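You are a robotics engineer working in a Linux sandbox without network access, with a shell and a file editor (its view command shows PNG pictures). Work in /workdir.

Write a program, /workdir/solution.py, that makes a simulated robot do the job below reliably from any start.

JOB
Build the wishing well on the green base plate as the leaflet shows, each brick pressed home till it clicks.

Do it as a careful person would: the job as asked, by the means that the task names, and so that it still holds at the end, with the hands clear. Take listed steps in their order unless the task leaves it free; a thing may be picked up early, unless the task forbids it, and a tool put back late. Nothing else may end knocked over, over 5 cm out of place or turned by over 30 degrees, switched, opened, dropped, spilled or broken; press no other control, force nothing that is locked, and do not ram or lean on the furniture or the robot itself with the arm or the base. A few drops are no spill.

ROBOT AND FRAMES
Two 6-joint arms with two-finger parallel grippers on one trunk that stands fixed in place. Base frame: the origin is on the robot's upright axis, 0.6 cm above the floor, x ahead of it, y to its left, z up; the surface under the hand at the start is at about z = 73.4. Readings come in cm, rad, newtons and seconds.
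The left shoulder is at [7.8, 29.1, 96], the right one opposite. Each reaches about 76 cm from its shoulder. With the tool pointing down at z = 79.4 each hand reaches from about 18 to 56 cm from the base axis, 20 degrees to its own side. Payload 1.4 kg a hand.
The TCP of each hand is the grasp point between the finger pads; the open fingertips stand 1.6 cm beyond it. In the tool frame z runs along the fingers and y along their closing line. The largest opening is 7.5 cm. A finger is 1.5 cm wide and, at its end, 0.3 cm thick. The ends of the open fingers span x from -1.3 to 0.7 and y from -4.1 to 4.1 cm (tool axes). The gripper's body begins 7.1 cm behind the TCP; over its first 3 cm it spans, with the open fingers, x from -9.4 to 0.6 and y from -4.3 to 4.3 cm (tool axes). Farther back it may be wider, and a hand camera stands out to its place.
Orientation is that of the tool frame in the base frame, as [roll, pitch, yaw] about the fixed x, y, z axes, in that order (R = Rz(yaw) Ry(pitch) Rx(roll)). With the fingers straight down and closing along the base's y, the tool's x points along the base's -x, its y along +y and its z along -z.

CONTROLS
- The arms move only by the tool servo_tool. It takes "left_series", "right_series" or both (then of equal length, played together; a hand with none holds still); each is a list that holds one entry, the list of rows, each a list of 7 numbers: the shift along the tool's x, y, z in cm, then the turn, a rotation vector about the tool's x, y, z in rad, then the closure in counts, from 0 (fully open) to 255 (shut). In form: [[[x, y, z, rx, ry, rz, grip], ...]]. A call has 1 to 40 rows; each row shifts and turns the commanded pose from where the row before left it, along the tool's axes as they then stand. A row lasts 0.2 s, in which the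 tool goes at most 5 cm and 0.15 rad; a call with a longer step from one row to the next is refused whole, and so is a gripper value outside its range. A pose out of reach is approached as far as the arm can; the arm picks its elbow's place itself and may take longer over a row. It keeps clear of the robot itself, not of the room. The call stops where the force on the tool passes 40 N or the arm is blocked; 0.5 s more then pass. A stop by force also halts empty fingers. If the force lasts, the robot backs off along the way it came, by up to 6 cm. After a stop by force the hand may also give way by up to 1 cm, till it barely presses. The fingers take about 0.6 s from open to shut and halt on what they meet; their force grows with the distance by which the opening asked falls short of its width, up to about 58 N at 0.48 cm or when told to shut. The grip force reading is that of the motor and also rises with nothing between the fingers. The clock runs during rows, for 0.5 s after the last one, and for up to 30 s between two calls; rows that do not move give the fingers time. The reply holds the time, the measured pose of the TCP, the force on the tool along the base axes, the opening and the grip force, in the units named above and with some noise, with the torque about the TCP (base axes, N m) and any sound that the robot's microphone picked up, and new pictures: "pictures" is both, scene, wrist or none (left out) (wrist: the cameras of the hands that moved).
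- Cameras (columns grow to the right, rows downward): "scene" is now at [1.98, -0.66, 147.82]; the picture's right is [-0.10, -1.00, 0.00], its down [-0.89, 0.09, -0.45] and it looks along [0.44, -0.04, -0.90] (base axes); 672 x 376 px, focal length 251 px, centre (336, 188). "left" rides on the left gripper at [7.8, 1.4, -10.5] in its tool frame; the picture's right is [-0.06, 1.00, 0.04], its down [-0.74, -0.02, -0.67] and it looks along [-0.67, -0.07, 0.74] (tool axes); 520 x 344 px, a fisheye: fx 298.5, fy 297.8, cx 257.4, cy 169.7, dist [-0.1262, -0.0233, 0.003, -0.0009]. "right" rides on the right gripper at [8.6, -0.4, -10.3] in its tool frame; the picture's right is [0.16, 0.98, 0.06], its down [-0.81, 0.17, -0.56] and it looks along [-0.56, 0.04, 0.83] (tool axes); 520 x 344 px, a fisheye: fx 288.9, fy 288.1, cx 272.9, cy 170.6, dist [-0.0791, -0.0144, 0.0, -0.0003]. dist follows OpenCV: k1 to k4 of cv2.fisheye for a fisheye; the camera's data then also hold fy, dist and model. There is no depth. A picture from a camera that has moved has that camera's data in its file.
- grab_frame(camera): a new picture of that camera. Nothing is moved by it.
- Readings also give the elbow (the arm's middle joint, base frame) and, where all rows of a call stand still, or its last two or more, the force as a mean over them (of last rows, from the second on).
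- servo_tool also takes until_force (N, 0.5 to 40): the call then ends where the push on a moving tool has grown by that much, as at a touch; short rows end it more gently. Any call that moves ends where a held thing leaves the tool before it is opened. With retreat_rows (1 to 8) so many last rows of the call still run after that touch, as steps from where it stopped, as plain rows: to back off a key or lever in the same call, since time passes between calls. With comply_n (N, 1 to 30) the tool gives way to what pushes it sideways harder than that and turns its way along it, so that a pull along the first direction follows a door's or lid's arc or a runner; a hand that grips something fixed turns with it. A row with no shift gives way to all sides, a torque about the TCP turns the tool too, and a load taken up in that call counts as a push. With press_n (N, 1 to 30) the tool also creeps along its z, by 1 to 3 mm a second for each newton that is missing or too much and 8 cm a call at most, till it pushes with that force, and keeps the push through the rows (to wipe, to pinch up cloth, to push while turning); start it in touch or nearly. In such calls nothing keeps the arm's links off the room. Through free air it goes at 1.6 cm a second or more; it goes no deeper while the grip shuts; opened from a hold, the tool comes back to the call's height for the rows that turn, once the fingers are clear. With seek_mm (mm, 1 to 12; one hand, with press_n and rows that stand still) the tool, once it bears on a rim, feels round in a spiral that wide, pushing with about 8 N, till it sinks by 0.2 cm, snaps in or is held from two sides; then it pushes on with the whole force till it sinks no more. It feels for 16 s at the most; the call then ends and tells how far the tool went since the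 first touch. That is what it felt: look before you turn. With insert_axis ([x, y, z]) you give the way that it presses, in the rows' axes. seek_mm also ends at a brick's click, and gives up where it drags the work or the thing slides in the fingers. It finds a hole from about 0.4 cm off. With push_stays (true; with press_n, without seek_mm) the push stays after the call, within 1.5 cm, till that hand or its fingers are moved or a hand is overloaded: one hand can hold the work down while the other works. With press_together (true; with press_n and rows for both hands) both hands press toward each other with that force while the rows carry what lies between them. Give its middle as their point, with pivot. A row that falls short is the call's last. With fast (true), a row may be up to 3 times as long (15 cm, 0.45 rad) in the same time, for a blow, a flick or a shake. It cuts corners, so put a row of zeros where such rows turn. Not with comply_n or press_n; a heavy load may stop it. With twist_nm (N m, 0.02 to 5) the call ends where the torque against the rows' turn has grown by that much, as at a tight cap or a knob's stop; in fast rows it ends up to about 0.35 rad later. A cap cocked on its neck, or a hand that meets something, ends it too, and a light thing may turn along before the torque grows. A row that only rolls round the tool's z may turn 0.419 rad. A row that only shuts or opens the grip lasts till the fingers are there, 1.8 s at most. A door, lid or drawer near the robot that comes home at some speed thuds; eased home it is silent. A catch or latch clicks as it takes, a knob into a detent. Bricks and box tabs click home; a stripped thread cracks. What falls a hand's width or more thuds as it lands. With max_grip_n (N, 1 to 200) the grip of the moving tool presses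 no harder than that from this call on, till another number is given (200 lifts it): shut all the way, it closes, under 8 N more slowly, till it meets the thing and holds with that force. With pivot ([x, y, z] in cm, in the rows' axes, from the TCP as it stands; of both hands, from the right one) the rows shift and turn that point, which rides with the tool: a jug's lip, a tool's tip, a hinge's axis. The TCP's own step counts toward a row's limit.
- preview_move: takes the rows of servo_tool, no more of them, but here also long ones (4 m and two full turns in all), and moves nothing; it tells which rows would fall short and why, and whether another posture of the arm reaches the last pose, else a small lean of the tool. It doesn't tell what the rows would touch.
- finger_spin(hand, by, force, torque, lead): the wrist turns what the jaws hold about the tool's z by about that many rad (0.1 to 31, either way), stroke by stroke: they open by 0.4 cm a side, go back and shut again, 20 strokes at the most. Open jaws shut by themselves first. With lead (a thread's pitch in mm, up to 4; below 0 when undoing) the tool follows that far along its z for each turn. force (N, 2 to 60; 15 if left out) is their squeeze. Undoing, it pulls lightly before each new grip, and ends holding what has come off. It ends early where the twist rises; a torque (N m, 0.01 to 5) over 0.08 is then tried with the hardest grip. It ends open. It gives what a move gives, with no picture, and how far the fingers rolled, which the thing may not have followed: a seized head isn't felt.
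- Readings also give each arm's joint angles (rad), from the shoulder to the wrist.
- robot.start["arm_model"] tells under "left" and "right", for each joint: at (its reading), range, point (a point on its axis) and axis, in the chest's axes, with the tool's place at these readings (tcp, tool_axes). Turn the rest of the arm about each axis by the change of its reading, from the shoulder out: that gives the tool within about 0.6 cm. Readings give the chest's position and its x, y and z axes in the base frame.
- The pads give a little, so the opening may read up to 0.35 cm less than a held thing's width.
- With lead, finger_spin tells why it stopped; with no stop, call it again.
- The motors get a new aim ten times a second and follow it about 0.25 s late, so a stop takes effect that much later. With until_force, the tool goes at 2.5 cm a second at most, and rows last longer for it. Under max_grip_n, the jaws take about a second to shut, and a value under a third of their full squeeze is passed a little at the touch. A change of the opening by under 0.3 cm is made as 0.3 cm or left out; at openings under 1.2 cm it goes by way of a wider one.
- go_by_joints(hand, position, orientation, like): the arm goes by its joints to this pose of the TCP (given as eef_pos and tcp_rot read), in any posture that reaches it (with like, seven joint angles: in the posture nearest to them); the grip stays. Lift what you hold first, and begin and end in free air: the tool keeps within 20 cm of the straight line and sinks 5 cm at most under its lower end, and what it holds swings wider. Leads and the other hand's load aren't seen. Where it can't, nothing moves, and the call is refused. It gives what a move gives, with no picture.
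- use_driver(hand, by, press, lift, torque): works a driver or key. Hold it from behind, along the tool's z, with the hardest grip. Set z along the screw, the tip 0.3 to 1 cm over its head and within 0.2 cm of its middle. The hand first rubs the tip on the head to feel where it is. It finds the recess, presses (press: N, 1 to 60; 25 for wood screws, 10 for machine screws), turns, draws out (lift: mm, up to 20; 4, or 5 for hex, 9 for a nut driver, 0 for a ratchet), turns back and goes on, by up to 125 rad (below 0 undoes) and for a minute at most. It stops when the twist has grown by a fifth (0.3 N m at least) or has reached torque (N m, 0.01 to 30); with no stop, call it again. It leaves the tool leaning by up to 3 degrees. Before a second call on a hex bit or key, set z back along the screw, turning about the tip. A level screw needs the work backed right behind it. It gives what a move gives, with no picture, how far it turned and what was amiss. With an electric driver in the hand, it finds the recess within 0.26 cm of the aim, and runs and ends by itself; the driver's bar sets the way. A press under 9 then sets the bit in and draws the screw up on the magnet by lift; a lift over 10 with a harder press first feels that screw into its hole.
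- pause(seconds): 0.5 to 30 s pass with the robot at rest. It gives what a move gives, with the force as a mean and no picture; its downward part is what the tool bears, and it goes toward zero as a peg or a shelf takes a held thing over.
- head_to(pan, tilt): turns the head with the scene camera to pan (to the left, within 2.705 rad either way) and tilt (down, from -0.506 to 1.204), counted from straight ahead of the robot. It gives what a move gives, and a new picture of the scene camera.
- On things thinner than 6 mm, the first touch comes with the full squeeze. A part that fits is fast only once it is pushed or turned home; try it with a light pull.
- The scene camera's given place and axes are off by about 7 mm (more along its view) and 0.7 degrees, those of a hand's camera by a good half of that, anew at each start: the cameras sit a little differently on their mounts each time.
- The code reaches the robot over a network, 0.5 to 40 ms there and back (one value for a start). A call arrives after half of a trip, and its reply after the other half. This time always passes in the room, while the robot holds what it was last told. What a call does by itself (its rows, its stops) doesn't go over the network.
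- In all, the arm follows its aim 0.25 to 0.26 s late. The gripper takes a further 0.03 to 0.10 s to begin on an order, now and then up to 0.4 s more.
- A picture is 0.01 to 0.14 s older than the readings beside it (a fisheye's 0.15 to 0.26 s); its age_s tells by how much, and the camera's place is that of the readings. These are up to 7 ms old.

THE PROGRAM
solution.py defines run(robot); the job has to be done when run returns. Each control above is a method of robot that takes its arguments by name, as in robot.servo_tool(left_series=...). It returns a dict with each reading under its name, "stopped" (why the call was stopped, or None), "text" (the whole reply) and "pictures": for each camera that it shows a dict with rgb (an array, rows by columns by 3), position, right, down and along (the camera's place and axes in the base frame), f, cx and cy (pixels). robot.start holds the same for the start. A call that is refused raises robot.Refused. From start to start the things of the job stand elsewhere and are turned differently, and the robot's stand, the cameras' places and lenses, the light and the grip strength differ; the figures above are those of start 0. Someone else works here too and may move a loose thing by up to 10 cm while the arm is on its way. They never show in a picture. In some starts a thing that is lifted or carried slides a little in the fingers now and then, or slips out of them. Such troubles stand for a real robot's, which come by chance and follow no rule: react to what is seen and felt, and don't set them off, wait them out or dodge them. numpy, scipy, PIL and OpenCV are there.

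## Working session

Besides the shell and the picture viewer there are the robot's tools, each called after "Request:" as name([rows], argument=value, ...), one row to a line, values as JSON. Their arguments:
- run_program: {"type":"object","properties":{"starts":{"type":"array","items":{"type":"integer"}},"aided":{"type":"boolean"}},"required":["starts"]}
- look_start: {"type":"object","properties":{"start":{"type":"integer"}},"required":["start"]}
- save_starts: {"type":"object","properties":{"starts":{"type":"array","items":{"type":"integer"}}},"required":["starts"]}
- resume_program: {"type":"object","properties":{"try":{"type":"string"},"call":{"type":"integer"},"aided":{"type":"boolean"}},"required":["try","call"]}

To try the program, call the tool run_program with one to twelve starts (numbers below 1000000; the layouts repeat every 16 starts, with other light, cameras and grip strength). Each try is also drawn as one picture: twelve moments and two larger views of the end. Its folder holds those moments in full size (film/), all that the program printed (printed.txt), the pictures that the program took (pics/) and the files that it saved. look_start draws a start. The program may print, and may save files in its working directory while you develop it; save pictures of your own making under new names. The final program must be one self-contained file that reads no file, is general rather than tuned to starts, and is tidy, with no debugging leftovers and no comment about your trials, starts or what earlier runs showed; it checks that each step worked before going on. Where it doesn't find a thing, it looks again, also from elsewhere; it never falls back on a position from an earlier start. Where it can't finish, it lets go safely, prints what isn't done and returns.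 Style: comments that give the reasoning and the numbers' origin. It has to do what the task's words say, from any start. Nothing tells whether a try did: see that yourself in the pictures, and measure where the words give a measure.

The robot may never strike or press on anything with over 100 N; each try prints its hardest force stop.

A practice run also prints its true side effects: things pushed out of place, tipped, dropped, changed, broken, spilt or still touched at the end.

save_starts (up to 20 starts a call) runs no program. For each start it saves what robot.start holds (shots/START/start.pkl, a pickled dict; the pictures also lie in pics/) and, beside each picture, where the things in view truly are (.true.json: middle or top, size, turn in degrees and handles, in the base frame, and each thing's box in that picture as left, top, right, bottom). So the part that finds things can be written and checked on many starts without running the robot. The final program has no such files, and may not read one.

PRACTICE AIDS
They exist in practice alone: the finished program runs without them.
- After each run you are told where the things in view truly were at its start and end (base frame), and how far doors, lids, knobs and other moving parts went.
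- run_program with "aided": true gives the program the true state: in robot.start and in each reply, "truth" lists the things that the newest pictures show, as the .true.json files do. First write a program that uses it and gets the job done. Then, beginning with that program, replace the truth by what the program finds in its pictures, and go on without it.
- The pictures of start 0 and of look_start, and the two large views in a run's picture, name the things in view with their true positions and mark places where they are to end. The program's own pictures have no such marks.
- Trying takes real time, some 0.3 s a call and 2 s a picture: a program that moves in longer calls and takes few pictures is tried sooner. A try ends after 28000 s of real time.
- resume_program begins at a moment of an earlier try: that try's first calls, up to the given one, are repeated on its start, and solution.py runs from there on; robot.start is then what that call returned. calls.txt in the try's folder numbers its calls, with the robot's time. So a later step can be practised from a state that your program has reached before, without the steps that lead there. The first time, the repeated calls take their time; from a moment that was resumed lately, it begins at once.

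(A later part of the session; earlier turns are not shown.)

```bash
cd /workdir && cat src/p5_survey.py src/p6_arm.py src/p7_find.py src/p8_plan.py
```

```text
# --------------------------------------------------------------------------------------
# The lie of the table: the base plate and the tray
# --------------------------------------------------------------------------------------

CELL = 0.25  # of the table's map, in cm; about one pixel of the scene camera
AHEAD, ACROSS = np.mgrid[-34:30:CELL, -60:60:CELL]  # the map's cells
TRAY_SIZE = (26, 75)  # roughly, as measured in pictures
TRAY_FLOOR, TRAY_RIM = 0.5, 0.8  # the floor over the table, and the rim over the floor


def green_mask(view):
    red, green, blue = cv2.split(np.float32(cv2.GaussianBlur(view.rgb, (0, 0), 0.8)))
    mask = np.uint8((green - red > 10 + 0.1 * green) & (green > blue))
    return ndimage.binary_fill_holes(cv2.morphologyEx(mask, cv2.MORPH_CLOSE, np.ones((5, 5))))


def table_map(view, frame, image):
    """An image of the view as from straight above, on the cells round the frame."""
    cells = np.stack([AHEAD, ACROSS, np.full_like(AHEAD, 0.5)], -1)
    pixels = view.lens.project(apply(inv(view.camera) @ frame, cells))
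    return cv2.remap(image, np.float32(pixels), None, cv2.INTER_LINEAR)


def green_square(view, frame):
    """The pose, level with the frame, at which a green square of the base plate's size
    stands out best, and how well it does (0 to 1)."""
    # What is hidden or outside the picture counts as nothing: it may or may not be green.
    green = table_map(view, frame, np.float32((green_mask(view) - 0.3) * view.free))
    cells = np.mgrid[-48:49, -48:49] * CELL
    found = []
    for angle in np.arange(-45, 45, 5) * DEG:
        away = np.abs(np.tensordot(rot_z(-angle)[:2, :2], cells, 1)).max(0) - BASE.half[0]
        inside, round_it = away < 0, np.abs(away - 1) < 1
        match = cv2.filter2D(green, -1, inside / inside.sum() - round_it / round_it.sum())
        peak = np.unravel_index(match.argmax(), match.shape)
        found.append((frame @ pose(rot_z(angle), (AHEAD[peak], ACROSS[peak], 0)), match[peak]))
    return max(found, key=lambda entry: entry[1])


def creases(image, axis):
    """Sharp lines across an axis of the map; soft shadows give none."""
    order = (2, 0, 0) if axis == 0 else (0, 2, 0)
    return np.linalg.norm(ndimage.gaussian_filter(np.float32(image), (1.3, 1.3, 0), order), axis=2)


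def line_pair(profile, places, apart):
    """The two peaks of a profile, one to each side of the base plate, about that far apart."""
    rise = (profile - ndimage.percentile_filter(profile, 30, 41)).clip(0)
    rise = np.sqrt(ndimage.gaussian_filter1d(rise, 1.5))
    fits = np.abs((places - places[:, None]) / apart - 1) < 0.08
    pairs = np.outer(rise * (places < -5), rise * (places > 5)) * fits
    return places[list(np.unravel_index(pairs.argmax(), pairs.shape))]


class Tray:
    """The shallow tray round the base plate. The leaflet's stand rises just behind it."""

    def __init__(self, view, plate):
        middle, ahead = np.abs(ACROSS[0]) < 28, AHEAD[:, 0]

        def profile(angle):
            image = table_map(view, pose(rot_z(angle), plate[:3, 3]), view.rgb)
            return np.percentile(creases(image[:, middle], 0), 35, axis=1)

        angle, behind = 0.0, np.abs(ahead - 14) < 8
        for step, count in ((1.5, 14), (0.3, 3)):  # the far rim is sharpest at the right angle
            angle = max(angle + np.arange(-count, count + 1) * step * DEG,
                        key=lambda angle: (profile(angle)[behind] ** 2).sum())
        frame, lines = pose(rot_z(angle), plate[:3, 3]), profile(angle)
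        near, far = line_pair(lines, ahead, TRAY_SIZE[0])
        inside = table_map(view, frame, view.rgb)[(ahead > near + 1) & (ahead < far - 1)]
        right, left = line_pair(np.percentile(creases(inside, 1), 25, axis=0), ACROSS[0],
                                TRAY_SIZE[1])
        self.frame = frame @ shift((near + far) / 2, (right + left) / 2, 0)
        self.half = np.array([far - near, left - right]) / 2
        # The strip of table in front of the tray ends at the next sharp line.
        before = (ahead < near - 3) & (ahead > near - 13)
        self.strip = near - ahead[before & (lines > 0.5 * lines[before].max())].max()

    def inset(self, point):
        """How far a point lies within the rim."""
        return (self.half - np.abs(apply(inv(self.frame), point)[:2])).min()

    def ground(self, point):
        """The height of what lies under a point: the tray's floor or the table."""
        return self.frame[2, 3] - TRAY_FLOOR * (self.inset(point) < 0)


# --------------------------------------------------------------------------------------
# Moving an arm
# --------------------------------------------------------------------------------------

# Each joint acts as a spring toward its aim (N cm per rad, from the force readings under
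# load), and its friction stops it about this short of the aim (rad).
STIFFNESS = np.array([8000, 8000, 8000, 1000, 1000, 1000])
FRICTION = np.array([0.0027, 0.0062, 0.0032, 0.0023, 0.003, 0.003])
WIDEST = 7.5  # the fingers' opening


class Trouble(Exception):
    """A step has not worked out. It may be tried again after a new look."""


def tool_tip(T):
    return apply(T, [0, 0, TIP_Z])


def bearing(arm, point):
    x, y, _ = point - arm_base(arm.side)
    return np.arctan2(y, x)


class Arm:
    """One arm. Its poses are true ones, as far as the joints' bias is known."""

    def __init__(self, robot, name, side):
        self.robot, self.name, self.side = robot, name, side
        self.bias = np.zeros(6)  # the true angles less the read ones
        self.sag = np.zeros(6)  # how far the joints rest from their aim, friction apart
        self.gap = WIDEST  # the opening that the next move asks for
        self.load = None  # the brick in the fingers, with its pose in the tool's frame
        self.sounds = []
        self.read(robot.start)
        self.aim, self.adrift = self.stated, False
        picture = robot.start["pictures"][name]
        self.lens = Lens(picture)
        self.stated_mount = self.mount = inv(self.stated) @ camera_pose(picture)

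    def read(self, reply):
        turn = Rotation.from_euler("xyz", reply[self.name + "_tcp_rot"])
        self.stated = pose(turn.as_matrix(), reply[self.name + "_eef_pos"])
        self.q = posture(self.side, self.stated)
        self.opening = reply[self.name + "_opening"]
        self.support = reply[self.name + "_contact_force"][2]
        self.sounds += re.findall("click|pop", str(reply.get("heard")))

    @property
    def pose(self):
        return tool_pose(self.side, self.q + self.bias)

    def angles(self, T):
        """What the joints read with the tool truly at T."""
        return posture(self.side, T) - self.bias

    def leeway(self, T):
        q = posture(self.side, T)
        return min(leeway(q), leeway(q - self.bias))

    def play(self, postures=(), pace=2.0, still=0, pictures="none"):
        """Moves the aim through these joint angles at that pace (cm a row), then waits."""
        closure, rows, aims = int(round(255 * (1 - self.gap / WIDEST))), [], [self.aim]
        for q in postures:
            start = posture(self.side, aims[-1])
            end = np.clip(q + self.sag, LOWEST - 0.03, HIGHEST + 0.03)
            step = offset(aims[-1], tool_pose(self.side, end))
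            count = int(max(norm(step[:3]) / pace, norm(step[3:]) / 0.12)) + 1
            aims += [tool_pose(self.side, q) for q in np.linspace(start, end, count + 1)[1:]]
        aims += [aims[-1]] * still
        for before, after in zip(aims, aims[1:]):
            rows.append([*map(float, offset(before, after)), closure])
        for first in range(0, len(rows), 40):
            part = rows[first:first + 40]
            reply = self.robot.servo_tool(**{self.name + "_series": [part]}, pictures=pictures)
            self.read(reply)
            self.aim = aims[first + len(part)]
            fell_short = re.search("out of reach|would meet", reply["text"])
            if reply["stopped"] or fell_short:
                self.aim = self.stated
                self.adrift = "now the measured" not in reply["text"]
                raise Trouble(f"the {self.name} arm stopped ({reply['stopped'] or fell_short[0]})")
        return reply

    def regain_aim(self):
        """Rows count from the last aim, which a broken-off call leaves unknown: this sets it."""
        if self.adrift:
            self.aim = raised(self.stated, 0.5)
            angles = Rotation.from_matrix(self.aim[:3, :3]).as_euler("xyz")
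            with suppress(self.robot.Refused):
                self.read(self.robot.go_by_joints(hand=self.name, position=self.aim[:3, 3].tolist(),
                                                  orientation=angles.tolist()))
                self.adrift = False

    def learn_sag(self, before):
        """After a move through free air: what friction does not explain of the lag is sag."""
        lag = posture(self.side, self.aim) - self.q - self.sag
        friction = np.where(np.abs(self.q - before) > 0.003, np.sign(self.q - before) * FRICTION,
                            np.clip(lag, -FRICTION, FRICTION))
        self.sag = self.sag + 0.3 * np.clip(lag - friction, -0.015, 0.015)

    def move(self, *path, pace=2.0):
        """Goes straight from pose to pose, and ends in free air."""
        postures, before = [], self.q
        start = tool_pose(self.side, posture(self.side, self.aim) - self.sag + self.bias)
        for A, B in zip((start,) + path, path):
            step = offset(A, B)
            shares = np.linspace(0, 1, int(norm(step[:3]) / pace * 1.1) + 2)[1:]
            postures += [self.angles(A @ nudge(step * share)) for share in shares]
        self.play(postures, pace)
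        self.learn_sag(([before] + postures)[-2])

    def settle(self, T, free=True):
        """Makes a short, exact move: each joint aims beyond its goal by what friction takes."""
        before, goal = self.q, self.angles(T)
        self.play([goal + np.clip(3 * (goal - before), -FRICTION, FRICTION)], pace=0.9)
        if free:
            self.learn_sag(before)

    def sink(self, T):
        """Lowers the tool to T in steps that press with a few newtons at the most.

        Returns whether something bore it on the way. Friction alone can hold the arm back or
        show as a force, so it takes both signs together."""
        step = 0.7
        for _ in range(14):
            before = self.pose[2, 3] - T[2, 3]
            self.settle(raised(T, max(before - step, 0.7 - step)), free=False)
            left = self.pose[2, 3] - T[2, 3]
            if left < 0.2:
                break
            if before - left < max(min(step, before) - 0.3, 0.1):
                if self.support > 2.4 or step - (before - left) > 1.3:
                    return True
                step += 0.3
        return False

    def push(self, force, point, q=None, pace=0.6, still=0):
        """Winds the joints' springs up from the angles q, so that the point pushes with just
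        that force. Aiming straight beyond it would also push sideways, on so soft a wrist."""
        wrench = np.r_[force, np.cross(point - self.pose[:3, 3], force)]
        torques = jacobian(self.side, self.q + self.bias).T @ wrench
        self.play([(self.q if q is None else q) + torques / STIFFNESS], pace, still)

    def grip(self, gap):
        self.gap = gap
        self.play(still=1)

    def look(self):
        """A picture with the arm at rest."""
        picture = self.play(still=1, pictures="wrist")["pictures"][self.name]
        hand = moved(inv(self.mount), finger_parts(self.opening) + [(PALM, np.eye(4), "palm")])
        return View(picture, self.lens, self.pose @ self.mount, hand)

    def find_mount(self, view):
        """Finds where the camera truly sits from the dark fingers in its picture."""
        bright = cv2.GaussianBlur(view.rgb, (0, 0), 1).max(2)
        rows, cols = np.array(bright.shape) // 5
        dark = bright < cv2.threshold(bright[rows:-rows, cols:-cols], 0, 1, cv2.THRESH_OTSU)[0]
        fingers, tool = finger_parts(self.opening), inv(self.stated_mount)

        def prior(T):
            return offset(self.stated_mount, inv(T)) / [0.5, 0.5, 0.7, 0.005, 0.005, 0.005]

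        palm = [(PALM, tool, "palm")]
        tool = view.fit_outline(fingers, tool, dark & ~green_mask(view), prior, palm)
        return inv(view.fit(fingers, tool, prior, palm)[0])


# --------------------------------------------------------------------------------------
# Finding loose bricks in a hand's picture
# --------------------------------------------------------------------------------------

SHAPES = [[TILE], [LONG], [BEAM], [SLOPE], [PURPLE, GREY], [YELLOW, PINK, WHITE]]
# The range of each colour in the terms of colour_of, wide enough for glare and colour casts.
COLOURS = {
    "blue": ((-9, 0.5), (-140, -92), (0.25, 9)),
    "purple": ((-9, 0.2), (-92, -30), (0.22, 9)),
    "pink": ((-1.3, 9), (-30, 38), (0.14, 9)),
    "yellow": ((-9, 9), (60, 105), (0.8, 9)),
    "brown": ((-9, -0.5), (-10, 80), (0.05, 0.8)),
    "grey": ((-1.9, 0.2), (-180, 180), (0, 0.22)),
    "white": ((-0.7, 9), (-180, 180), (0, 0.25)),
}
GOOD_MATCH = 0.4  # true bricks give 0.55 to 0.9, chance patterns about 0.3


class Brick:
    def __init__(self, kind, T, score=0.0):
        self.kind, self.pose, self.score = kind, T, score

    @property
    def middle(self):
        return apply(self.pose, [0, 0, self.kind.height / 2])

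    @property
    def bottom(self):
        return apply(self.pose, self.kind.corners)[:, 2].min()

    @property
    def top(self):
        return apply(self.pose, self.kind.corners)[:, 2].max()

    def overlaps(self, other):
        """Whether the two would have to take up the same room."""
        first, second = (apply(b.pose, np.outer(np.linspace(-1, 1, 5), [np.ptp(b.kind.half), 0, 0])
                               + [0, 0, b.kind.height / 2]) for b in (self, other))
        return np.linalg.norm((first[:, None] - second)[..., :2], axis=-1).min() < 2.5


def busy_spots(view, tray):
    """Places with edges of all directions close together, as studs and corners have them.

    The rim and the wood's grain run one way only, and so drop out."""
    field, frame = view.edges(1), raised(tray.frame, 1.0)
    flat = table_map(view, frame, np.dstack([field, np.linalg.norm(field, axis=-1)]))
    flat = cv2.GaussianBlur(flat, (0, 0), 1.3 / CELL)
    busy = flat[..., 2] - np.hypot(flat[..., 0], flat[..., 1])
    busy[busy < 0.85 * cv2.dilate(busy, np.ones((11, 11)))] = 0  # a peak's flanks
    while busy.max() > 0.13:
        peak = np.unravel_index(busy.argmax(), busy.shape)
        yield apply(frame, [AHEAD[peak], ACROSS[peak], 0.5])
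        busy[np.hypot(AHEAD - AHEAD[peak], ACROSS - ACROSS[peak]) < 3] = 0


def resting(kind, R, point, ground):
    """The pose of a brick, turned by R, that rests on the ground with its middle over a point."""
    T = pose(R, point - R @ [0, 0, kind.height / 2])
    return raised(T, ground - apply(T, kind.corners)[:, 2].min())


def match_near(view, kind, T, reach):
    """Searches round T (base frame). Returns the match, and the pose shifted along the ground."""
    match, seen = view.search(alone(kind), inv(view.camera) @ T, reach)
    eye, before = view.camera[:3, 3], Brick(kind, T).middle
    ray = Brick(kind, view.camera @ seen).middle - eye
    return match, shift(*eye + ray * (before - eye)[2] / min(ray[2], -1) - before) @ T


def colour_of(view, shape, T):
    """Brightness against the surroundings, hue (degrees) and chroma of a shape at T.

    Glare only ever whitens, so the darker and the more colourful pixels are the ones to go by."""
    parts = moved(T, alone(shape))
    low, high = view.window(parts, 1, 12)
    region = np.s_[low[1]:high[1], low[0]:high[0]]
    body = np.uint8(Drawing(view.lens, 1, (*low, *high), parts).label > 0)
    inside = cv2.erode(body, np.ones((3, 3))) * view.free[region] > 0
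    around = (1 - cv2.dilate(body, np.ones((7, 7)))) * view.free[region] > 0
    if min(inside.sum(), around.sum()) < 50:
        return np.full(3, np.nan)
    tone, ground = (np.log(np.float32(view.rgb[region][zone]) + 12) @ OPPONENT.T
                    for zone in (inside, around))
    strength = tone[:, 1:] @ np.median(tone[:, 1:], axis=0)
    red, yellow = tone[strength >= np.percentile(strength, 60), 1:].mean(0)
    return (np.percentile(tone[:, 0], 35) - np.percentile(ground[:, 0], 70),
            np.arctan2(yellow, red) / DEG, np.hypot(red, yellow))


def kind_by_colour(view, kinds, T):
    """Which of these kinds of one shape has the colour that is seen at T (camera's frame)."""
    if view.shows(kinds[0], T) > 0.75:
        colour = colour_of(view, kinds[0], T)
        for kind in kinds:
            low, high = np.transpose(COLOURS[kind.colour])
            if (low <= colour).all() and (colour <= high).all():
                return kind
    return None


def best(entries):
    return max(entries, key=lambda entry: entry[0])


def brick_at(view, kinds, point, ground):
    """The brick of this shape that lies about the point, if there is one."""
    shape = kinds[0]
    reach, step = (4.5, 9 * DEG) if shape.half[0] > 2 else (2.2, 22.5 * DEG)
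    turns = [rot_z(yaw) for yaw in np.arange(step / 2, shape.period, step)]
    for reach, needed in ((reach, 0.2), (1.7, 0.27)):  # the second time, in the right perspective
        match, T = best(match_near(view, shape, resting(shape, R, point, ground), reach)
                        for R in turns)
        point = Brick(shape, T).middle
        T = inv(view.camera) @ T
        if match < needed or not kind_by_colour(view, kinds, T):
            return None
    T, gain = view.fit(alone(shape), T, near_to(T, [1, 1, 0.5, 0.01, 0.01, 0.2]), view.hand)
    match, kind = view.search(alone(shape), T, 0)[0], kind_by_colour(view, kinds, T)
    if match < GOOD_MATCH or not kind:
        return None
    b = Brick(kind, view.camera @ T, gain * match ** 2); b.match = match
    return b


def find_bricks(view, tray, wanted, known):
    """The bricks at the wanted places. Of rivals for a place, the one that explains most stays."""
    spots = list(busy_spots(view, tray))
    spots += [point for point in known if all(norm((point - spot)[:2]) > 1.5 for spot in spots)]
    rivals = [brick_at(view, kinds, point, tray.ground(point))
              for point in filter(wanted, spots) for kinds in SHAPES]
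    found = []
    for brick in sorted(filter(None, rivals), key=lambda brick: -brick.score):
        if not any(brick.overlaps(other) for other in found):
            found.append(brick)
    return found


# --------------------------------------------------------------------------------------
# Room for the hand, and the choice of a grasp
# --------------------------------------------------------------------------------------

class Obstacles:
    """Boxes (pose of the middle, half sizes, whether it is a cylinder) to keep clear of."""

    def __init__(self, boxes):
        self.inverse = np.array([inv(T)[:3] for T, _, _ in boxes])
        self.half = np.array([half for _, half, _ in boxes], float)[:, :, None]
        self.round = np.array([is_round for _, _, is_round in boxes])

    def gaps(self, T, balls):
        """For each box, its distance from the nearest of some balls (x, y, z, radius) at T."""
        local = self.inverse[:, :, :3] @ apply(T, balls[:, :3]).T + self.inverse[:, :, 3:]
        local[self.round, 0] = np.hypot(local[self.round, 0], local[self.round, 1])
        local[self.round, 1] = 0
        beyond = np.abs(local) - self.half
        distance = np.linalg.norm(beyond.clip(0), axis=1) + beyond.max(1).clip(max=0)
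        return (distance - balls[:, 3]).min(1)

    def gap(self, T, balls):
        return self.gaps(T, balls).min()


def brick_boxes(kind, T):
    """A brick's body and the block of its studs."""
    is_round, (hx, hy), inset = kind.form == "round", kind.half, PITCH / 2 - STUD_R
    return [(T @ shift(0, 0, kind.height / 2), (hx, hy, kind.height / 2), is_round),
            (T @ shift(0, 0, kind.top / 2), (hx - inset, hy - inset, kind.top / 2), is_round)]


def brick_balls(kind, T=np.eye(4)):
    """Points all round a brick."""
    (hx, hy), count = kind.half, 7 if kind.half[0] > 2 else 3
    points = list(product(np.linspace(-hx, hx, count), (-hy, 0, hy), (0, kind.height)))
    return np.c_[apply(T, points), np.zeros(len(points))]


# The robot's own cross beam, which carries the shoulders.
ROBOT_BOXES = [(shift(0, 0, 69), (14.7, 41, 20), False)]


def tray_boxes(tray):
    """The tray's rim, and the leaflet, whose foot is 3 cm behind it and which leans back."""
    hx, hy = tray.half
    leaflet = tray.frame @ shift(hx + 3, 0, -TRAY_FLOOR) @ pose(rot_y(30 * DEG))
    return ([(tray.frame @ shift(way * hx, 0, 0), (0.35, hy, TRAY_RIM), False) for way in (-1, 1)]
            + [(tray.frame @ shift(0, way * hy, 0), (hx, 0.35, TRAY_RIM), False) for way in (-1, 1)]
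            + [(leaflet @ shift(10, 0, 15), (10, hy, 15), False)])


def hand_balls(arm, opening, load=None):
    """The hand as points on the fingers' outer faces and on its load, and as balls (with a
    margin) for the gripper's body and the camera."""
    balls = [(x, y, -6.5, 1.8) for x in (-9, -6, -3, 0) for y in (-4.5, -1.5, 1.5, 4.5)]
    balls += [(*arm.mount[:3, 3], 3.2), (-4.4, 0, -12, 4.5)]
    for up in (0, 0.45, 0.9, 1.4, 2, 3, 4.2, 5.5):
        out = opening / 2 + max(thickness + growth * up for thickness, growth in FINGER_TAPERS)
        across = np.linspace(FINGER_BACK - FINGER_SLANT * up, FINGER_FRONT, 3)
        balls += [(x, way * out, TIP_Z - up, 0) for x in across for way in (-1, 1)]
    return np.concatenate([balls, brick_balls(load.kind, load.pose)]) if load else np.array(balls)
```

```bash
cd /workdir && cat src/p9_site.py src/pa_choose.py
```

```text
# --------------------------------------------------------------------------------------
# The building site: what stands where, and the ways between
# --------------------------------------------------------------------------------------

TABLE_Z = 73.4  # the task's rough figure; the true height is found in the hands' pictures
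BIAS_SPREAD = np.array([1.3, 1.6, 2.2, 2.7, 1.5, 2.2]) * DEG  # makes "2 to 6 degrees" in all


class Site:
    """Knows the arms, the base plate with what is built on it, and the loose bricks."""

    def __init__(self, robot):
        self.robot = robot
        self.arms = Arm(robot, "left", 1), Arm(robot, "right", -1)
        self.working = list(self.arms)  # the arms that are not parked
        self.plate = self.tray = None
        self.well = [(BASE, np.eye(4), 0)]  # as parts, in the base plate's frame
        self.stock = []

    def obstacles(self, without=None):
        boxes = list(ROBOT_BOXES)
        if self.tray:
            boxes += tray_boxes(self.tray)
            for kind, T, _ in moved(self.plate, self.well):
                boxes += brick_boxes(kind, T)
        for brick in self.stock:
            if brick is not without:
                boxes += brick_boxes(brick.kind, brick.pose)
        return Obstacles(boxes)

    def fly(self, arm, goal):
        """Goes up, over all that is in the way, and straight down to the goal."""
        start, obstacles = arm.pose, self.obstacles()
        balls = hand_balls(arm, max(arm.gap, arm.opening), arm.load)
        ends = posture(arm.side, start), posture(arm.side, goal)
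        count = int(max(norm((goal - start)[:2, 3]) / 2.2, np.abs(np.diff(ends, axis=0)).max() / 0.1))
        path = [tool_pose(arm.side, q) for q in np.linspace(*ends, count + 2)]
        heights = np.linspace(start[2, 3], goal[2, 3], len(path))
        if arm.load:  # a brick is carried no higher than need be
            heights[:] = heights.min()
        for i, T in enumerate(path):
            while (heights[i] < TABLE_Z + 30
                   and obstacles.gap(raised(T, heights[i] - T[2, 3]), balls) < 1.6):
                heights[i] += 0.5
        heights = ndimage.maximum_filter1d(heights, 5)  # the lagging arm cuts corners
        path = [raised(T, height - T[2, 3]) for T, height in zip(path, heights)]
        arm.move(*path, goal, pace=3.2)

    def park(self, arm):
        """Takes the hand out to its side, clear of the table and of the scene camera's view."""
        outward = rot_z(1.3 * arm.side)
        self.fly(arm, pose(outward @ DOWN, arm_base(arm.side) + outward @ [22, 0, -1]))
        self.working.remove(arm)

    def travel(self, arm, goal):
        """Only one arm is over the table at a time, so the two cannot meet."""
        for other in self.working[:]:
            if other is not arm:
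                self.park(other)
        self.working = [arm]
        self.fly(arm, goal)

    def gaze(self, arm, point, distance, yaw=None, tilt=0):
        """Takes a picture with the point that far off and above the fingers in the picture,
        or from the nearest such pose that the arm can take."""
        ahead = bearing(arm, point)
        roll = 0 if yaw is None else wrap(yaw - ahead)
        obstacles, balls = self.obstacles(), hand_balls(arm, WIDEST, arm.load)
        choices = product(range(-20, 50, 5), (0, 4, 8, 13, 20), (1, 0.7, 0.4, 0), (0, -0.4, 0.4))
        for lean, further, share, aside in sorted(choices, key=lambda c: (
                abs(c[0] - tilt) / 15) ** 2 + (c[1] / 5) ** 2 + 5 * (1 - c[2]) + 2 * abs(c[3])):
            ray = arm.lens.rays(arm.lens.centre * (1 + aside, 0.55))
            T = (pose(rot_z(ahead + roll * share) @ rot_y(-lean * DEG) @ DOWN, point)
                 @ shift(*-apply(arm.mount, ray * (distance + further))))
            if (arm.leeway(T) > 0.1 and tool_tip(T)[2] > point[2] + 6
                    and obstacles.gap(T, balls) > 2):
                self.travel(arm, T)
                return arm.look()
        raise Trouble("there is no place to look from")

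    def nearest_arm(self, point):
        return min(self.arms, key=lambda arm: norm(point - arm_base(arm.side)))

    def overlook(self):
        """Finds the base plate and the tray with the scene camera."""
        for arm in self.working[:]:
            self.park(arm)
        frame = shift(45, 0, TABLE_Z + TRAY_FLOOR) if self.plate is None else self.plate
        for pan, tilt in ((0, 1.05), (-0.5, 0.95), (0.5, 0.95)):
            picture = self.robot.head_to(pan=pan, tilt=tilt)["pictures"]["scene"]
            view = View(picture, Lens(picture), camera_pose(picture))
            plate, match = green_square(view, frame)
            if match > 0.45:
                self.plate = plate
                return view
        raise Trouble("the green base plate is nowhere to be seen")

    def see_well(self, view, held=(), lean=0.015):
        """Measures the base plate's pose, with all that is built on it, in a hand's picture."""
        green, hiding = green_mask(view), view.hand + list(held)

        def fits(start):
            """Rows of studs also match when they are one off, and the green outline may be
            hardly in view. So each gives a first guess, and both have a say in the result."""
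            guess = inv(view.camera) @ start
            prior = near_to(guess, [1, 1, 0.7, lean, lean, 0.1])
            by_outline = view.fit_outline(alone(BASE), guess, green, prior,
                                          hiding + moved(guess, self.well[1:]))
            for T in (by_outline, view.search(self.well, guess, 2, hiding)[1]):
                T, gain = view.fit(self.well, T, prior, hiding, steps=(2,))
                sure = (view.search(self.well, T, 0, hiding)[0] + 0.4 * view.outline_share(
                    alone(BASE), T, green, hiding + moved(T, self.well[1:])))
                yield gain * sure, sure, T, prior

        found = list(fits(levelled(self.plate)))
        if best(found)[1] < 0.92:  # the plate is loose, and may have been moved
            square = green_square(view, levelled(self.plate))[0]
            found += [*fits(square), *fits(pose(self.plate[:3, :3], square[:3, 3]))]
        _, sure, T, prior = best(found)
        log("   well sure %.2f" % sure) if sure < 0.8 else None
        if sure < 0.55:
            raise Trouble("the base plate is not where it was")
        return view.camera @ view.fit(self.well, T, prior, hiding, steps=(1,))[0]

    def get_bearings(self):
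        """Finds each joint's bias, and the base plate's pose, from pictures of the level plate.

        The postures differ widely, so that each joint shows in them."""
        scene = self.overlook()
        self.tray, sights = Tray(scene, self.plate), []
        for arm in sorted(self.arms, key=lambda arm: -norm(self.plate[:3, 3] - arm_base(arm.side))):
            arm.gap, mounts = 5.1, []
            for roll, tilt, distance in ((0, -15, 33), (1.2, 0, 22), (0, 30, 26), (-1.2, 0, 22)):
                middle = self.plate[:3, 3]
                view = self.gaze(arm, middle, distance, bearing(arm, middle) + roll, tilt)
                mounts.append(offset(arm.stated_mount, arm.find_mount(view)))
                log(" mount", arm.name, fmt(mounts[-1]))
                sights.append((arm, arm.q, inv(view.camera) @ self.see_well(view, lean=0.07)))
            arm.mount = arm.stated_mount @ nudge(np.median(mounts, axis=0))
        eye = scene.camera[:3, 3]
        sight_line = (self.plate[:3, 3] - eye) / norm(self.plate[:3, 3] - eye)

        def errors(x):
            plate, bias = pose(rot_z(x[3]), x[:3]), dict(zip(self.arms, x[4:].reshape(2, 6)))
            misfits = [offset(plate, tool_pose(arm.side, q + bias[arm]) @ arm.mount @ seen)
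                       / [0.12, 0.12, 0.15, 0.006, 0.006, 0.005] for arm, q, seen in sights]
            return np.r_[np.ravel(misfits), (x[4:].reshape(2, 6) / BIAS_SPREAD).ravel(),
                         np.cross(x[:3] - eye, sight_line) / 1.2]

        fit = least_squares(errors, np.r_[self.plate[:3, 3], yaw_of(self.plate), np.zeros(12)],
                            x_scale="jac", loss="soft_l1")
        fit = least_squares(errors, fit.x, x_scale="jac", loss="cauchy", f_scale=2)
        log("bearings", fit.x[:4], np.degrees(fit.x[4:]).round(1), "cost", fit.cost, "worst", np.abs(fit.fun).max())
        log(fit.fun[:48].reshape(8, 6).T.round(1))
        if np.sum(np.abs(fit.fun[:6 * len(sights)]).reshape(-1, 6).max(1) > 7) > 1:
            raise Trouble("the pictures of the base plate disagree")
        for arm, bias in zip(self.arms, fit.x[4:].reshape(2, 6)):
            arm.bias = bias
        # The tray is measured anew, at the true height and with the plate as its landmark.
        seen_at = eye + sight_line * (fit.x[2] - eye[2]) / sight_line[2]
        scene.camera = shift(*fit.x[:3] - seen_at) @ scene.camera
        self.plate = pose(rot_z(fit.x[3]), fit.x[:3])
        self.tray = Tray(scene, self.plate)

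    def scan(self, view, around=None):
        """Brings the list of loose bricks up to date with a picture, or its part round a point."""
        def wanted(point):
            ray = point - view.camera[:3, 3]
            return (norm(ray) < 40 and self.tray.inset(point) > -20
                    and apply(inv(self.tray.frame), point)[0] < self.tray.half[0] + 2
                    and np.abs(apply(inv(self.plate), point)[:2]).max() > 7
                    and (-ray[2] > 0.5 * norm(ray) if around is None else norm(point - around) < 9))

        found = find_bricks(view, self.tray, wanted, [brick.middle for brick in self.stock])
        for old in self.stock[:]:
            T = inv(view.camera) @ old.pose
            rivals = [new for new in found if new.overlaps(old)]
            plain = wanted(old.middle) and norm(T[:3, 3]) < 27 and view.shows(old.kind, T) > 0.9
            if plain or any(new.kind is old.kind or new.score > old.score for new in rivals):
                self.stock.remove(old)
            else:
                found = [new for new in found if new not in rivals]
        self.stock += found
        return found

    def sweep(self, places, distance, enough):
        """Looks at places (ahead and across in the tray's frame) with the nearer hand."""
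        for place in places:
            if enough():
                return
            point = apply(self.tray.frame, [*place, 0])
            arm = self.nearest_arm(point)
            arm.gap = WIDEST
            self.scan(self.gaze(arm, point, distance, yaw_of(self.tray.frame), -10))
            log(" sweep", np.round(place), len(self.stock))


# --------------------------------------------------------------------------------------
# Which hand takes a brick, how, and by which way it gets to its seat
# --------------------------------------------------------------------------------------

# How high the fingertips hold a brick over its underside: the grey ones so that the fingers
# clear the tile, the flat ones as high as still gives a hold.
HOLD = {TILE: 0.3, BEAM: 0.15, SLOPE: 0.35, LONG: 0.95, GREY: 0.95}
USUAL_HOLD, LOW_HOLD = 0.7, 0.12
LOOSE = 4.2  # the opening that lets go of a brick: half a centimetre a side
RELAY_COST = 4.0  # of setting a brick down on the way, against the costs of awkward poses

# T is the tool's pose in the brick's frame. With a skew, the fingers come that much askew and
# turn the brick as they close, which gains reach.
Grasp = namedtuple("Grasp", "arm T tilt skew")
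# The grasp, and either the seat on the base plate or a pose in the tray to set the brick down at.
Move = namedtuple("Move", "cost brick grasp seat spot")
NO_MOVE = Move(np.inf, None, None, None, None)


def cheapest(entries):
    return min(entries, key=lambda entry: entry[0])


def tip_corners(T):
    return apply(T, [[FINGER_FRONT, 0, TIP_Z], [FINGER_BACK, 0, TIP_Z]])


def grasp_pose(kind, yaw, tilt, hold):
    """The pads' middle comes over the brick's middle (a slope's lies toward its high end)."""
    T = (pose(rot_z(yaw) @ rot_y(-tilt * DEG) @ DOWN, (-0.4 * (kind is SLOPE), 0, 0))
         @ shift(0.2, 0, 0.5 - TIP_Z))
    return raised(T, hold - tip_corners(T)[:, 2].min())


@cache
def grasps(arms, kind, to_seat):
    """The ways to hold an upright brick. For a relay it may be held less well than to seat it."""
    count = 16 if kind.form == "round" else 2 if kind.period > 2 else 4
    tilts, skews, hold = range(-10, 30, 5), [0], HOLD.get(kind, USUAL_HOLD)
    if not to_seat:  # beyond these tilts the gripper's body or the camera meets the table
        tilts, hold = (-25, -10, 0, 10, 20, 25, 30), LOW_HOLD
        skews = [0] if kind.form == "round" else [0, -12, 12, -24, 24]
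        count = 4 if kind is SLOPE else count
    return [Grasp(arm, grasp_pose(kind, turn * 2 * np.pi / count, tilt, hold), tilt, skew)
            for arm, turn, tilt, skew in product(arms, range(count), tilts, skews)]


def approach(brick, grasp):
    """The tool's pose for taking the brick."""
    return brick.pose @ pose(rot_z(grasp.skew * DEG)) @ grasp.T


class Planner:
    """Rates poses of the hands; a cost of 1 is a slight awkwardness."""

    def __init__(self, site):
        self.site = site
        self.balls = {arm: hand_balls(arm, LOOSE) for arm in site.arms}
        self.failures = []  # the tool's poses at grasps that came to nothing

    def cost(self, arm, T, obstacles, bound=np.inf):
        leeway = min(arm.leeway(T), arm.leeway(raised(T, 4)))
        if leeway < 0:
            return np.inf
        *_, lean, roll = arm.angles(T)
        cost = (max(0.4 - leeway, 0) / 0.22) ** 2 + lean ** 2 + 0.15 * roll ** 2
        if cost >= bound:
            return np.inf
        gap = obstacles.gap(T, self.balls[arm])
        return np.inf if gap < -0.25 else cost + (max(0.7 - gap, 0) / 0.35) ** 2

    def pick_cost(self, brick, grasp, obstacles, bound=np.inf):
        T = approach(brick, grasp)
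        ideal = 10 if brick.kind.height > 1 else 0  # at 10 degrees a push puts no load on the wrist
        cost = ((grasp.tilt - ideal) / 16) ** 2 + (grasp.skew / 10) ** 2
        cost += sum(3 for other in self.failures if np.abs(other - T).max(0) @ [2, 2, 2, 0.2] < 2)
        return np.inf if cost >= bound else cost + self.cost(grasp.arm, T, obstacles, bound - cost)

    def endings(self, kind, seats):
        """(cost, grasp, seat) for each grasp with which a seat can be filled, the best first."""
        obstacles, found = self.site.obstacles(), []
        seats = [seat @ pose(rot_z(turn)) for seat in seats for turn in np.arange(0, 6.2, kind.period)]
        for grasp in grasps(self.site.arms, kind, True):
            costs = [self.cost(grasp.arm, self.site.plate @ seat @ grasp.T, obstacles) for seat in seats]
            if min(costs) < np.inf:
                found.append((min(costs), grasp, seats[np.argmin(costs)]))
        return sorted(found, key=lambda entry: entry[0])

    def direct(self, brick, endings, obstacles, bound=np.inf):
        """The best way straight to a seat, if it costs less than the bound."""
        move = NO_MOVE
        for cost, grasp, seat in endings:
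            if cost < bound:
                cost += self.pick_cost(brick, grasp, obstacles, bound - cost)
            if cost < bound:
                move, bound = Move(cost, brick, grasp, seat, None), cost
        return move

    def set_downs(self, kind, arm, T, obstacles):
        """(cost, the brick's pose) for free places to set down a brick, held with the tool at T."""
        tray, balls = self.site.tray, brick_balls(kind)
        (hx, hy), to_tray = tray.half, inv(tray.frame)
        for x, y in product(np.arange(3.5 - hx - tray.strip, hx - 3, 2), np.arange(4 - hy, hy - 3, 3)):
            spot = apply(tray.frame, [x, y, 0])
            spot[2] = tray.ground(spot)
            if norm(spot - arm_base(arm.side)) > 65 or obstacles.gap(pose(p=spot), np.zeros((1, 4))) < 3:
                continue
            for roll in np.linspace(-1.6, 1.6, 9):
                B = pose(rot_z(bearing(arm, spot) + roll - yaw_of(T[:3, :3] @ DOWN)), spot)
                cost = self.cost(arm, B @ T, obstacles)
                if cost < np.inf:
                    to_edge = apply(to_tray @ B, kind.corners)[:, 0].min() + hx + tray.strip
                    room = min(obstacles.gap(B, balls), to_edge - 0.5)
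                    if room > 1:
                        yield cost + 3 * max(2.2 - room, 0) ** 2, B

    def picks(self, arms, brick, obstacles, bound=np.inf):
        """(cost, grasp) for the ways to take a brick up at all, the best first."""
        found = [(self.pick_cost(brick, grasp, obstacles, bound), grasp)
                 for grasp in grasps(arms, brick.kind, False)]
        return sorted((entry for entry in found if entry[0] < bound), key=lambda entry: entry[0])

    def relay(self, arms, brick, endings, bound):
        """The best way by a free spot, from which a hand can take the brick to its seat."""
        move, obstacles = NO_MOVE, self.site.obstacles(brick)
        for first, grasp in self.picks(arms, brick, obstacles, bound - RELAY_COST)[:2]:
            ways = [(RELAY_COST + first + second + norm(B[:3, 3] - brick.middle) / 40, B)
                    for second, B in self.set_downs(brick.kind, grasp.arm, grasp.T, obstacles)]
            for cost, B in sorted(ways, key=lambda entry: entry[0]):
                onward = self.direct(Brick(brick.kind, B), endings, obstacles, bound - cost).cost
                # If no spot leads straight on, the brick goes to where both hands get at it.
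                cost += min(onward, 30 + abs(B[1, 3]) / 5)
                if cost < bound:
                    move, bound = Move(cost, brick, grasp, None, B), cost
        return move

    def choose(self, bricks, seats, arm=None):
        """The best next move for any of these bricks of one kind (and for this arm)."""
        endings = self.endings(bricks[0].kind, seats)
        if not endings:
            raise Trouble("no hand gets at the seat")
        arms = (arm,) if arm else self.site.arms
        own = [ending for ending in endings if ending[1].arm in arms]
        move = cheapest(self.direct(brick, own, self.site.obstacles(brick)) for brick in bricks)
        for brick in bricks:
            if move.cost > RELAY_COST + endings[0][0] + 1:
                move = cheapest([move, self.relay(arms, brick, endings, move.cost)])
        return move

    def rake(self, brick):
        """For a brick too far off or too hemmed in to be grasped: the arm, the tool's pose with
        the fingertips on top of it, and the way to draw it. Turned sideways and reaching out,
        the hand gets about 8 cm farther than in a grasp."""
        obstacles, balls = self.site.obstacles(brick), brick_balls(brick.kind, brick.pose)
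        top = np.r_[brick.middle[:2], balls[:, 2].max()]
        touches = [(np.inf, None, None)]
        for arm, roll, pitch in product(self.site.arms, (0, -1, 1, -1.6, 1.6), range(0, 55, 5)):
            R = rot_z(bearing(arm, top)) @ rot_y(-pitch * DEG) @ rot_z(roll) @ DOWN
            T = pose(R, top) @ shift(0, 0, -TIP_Z)
            touches.append((self.cost(arm, T, obstacles) + (pitch / 25) ** 2, arm, T))
        ways = [(np.inf, None)]
        cost, arm, T = cheapest(touches)
        for heading in np.arange(12) * 30 * DEG if arm else ():
            for length in range(2, 13, 2):
                way = rot_z(heading) @ [length, 0, 0]
                crowd = max(0.8 - obstacles.gap(shift(*way), balls), 0)
                if crowd > 1 or self.site.tray.inset(top + way) < min(self.site.tray.inset(top), -5):
                    break
                picks = self.picks((arm,), Brick(brick.kind, shift(*way) @ brick.pose), obstacles, 8)
                onward = picks[0][0] if picks else norm(top + way - arm_base(arm.side)) / 2
                ways.append((onward + length / 4 + 2 * crowd, way))
        way = cheapest(ways)[1]
        if way is None:
            raise Trouble(f"no hand gets at the {brick.kind.name}")
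        return arm, T, way

    def face_plate(self):
        """The bare plate has no front. This chooses the one that suits the arms better."""
        site, totals = self.site, []
        plates = [site.plate, site.plate @ pose(rot_z(np.pi / 2))]
        for site.plate in plates:
            totals.append(0)
            for _, kind, seat in LEAFLET:
                if kind in (LONG, GREY, BEAM, SLOPE):
                    endings = self.endings(kind, [seat])
                    costs = [min((cost + ((grasp.tilt - 10) / 16) ** 2 for cost, grasp, _ in endings
                                  if grasp.arm is arm), default=100) for arm in site.arms]
                    totals[-1] += min(costs) + min(max(costs), min(costs) + RELAY_COST)
                site.well.append((kind, seat, len(site.well)))
            del site.well[1:]
        site.plate = plates[np.argmin(totals)]
        log("facing", np.round(totals))
```

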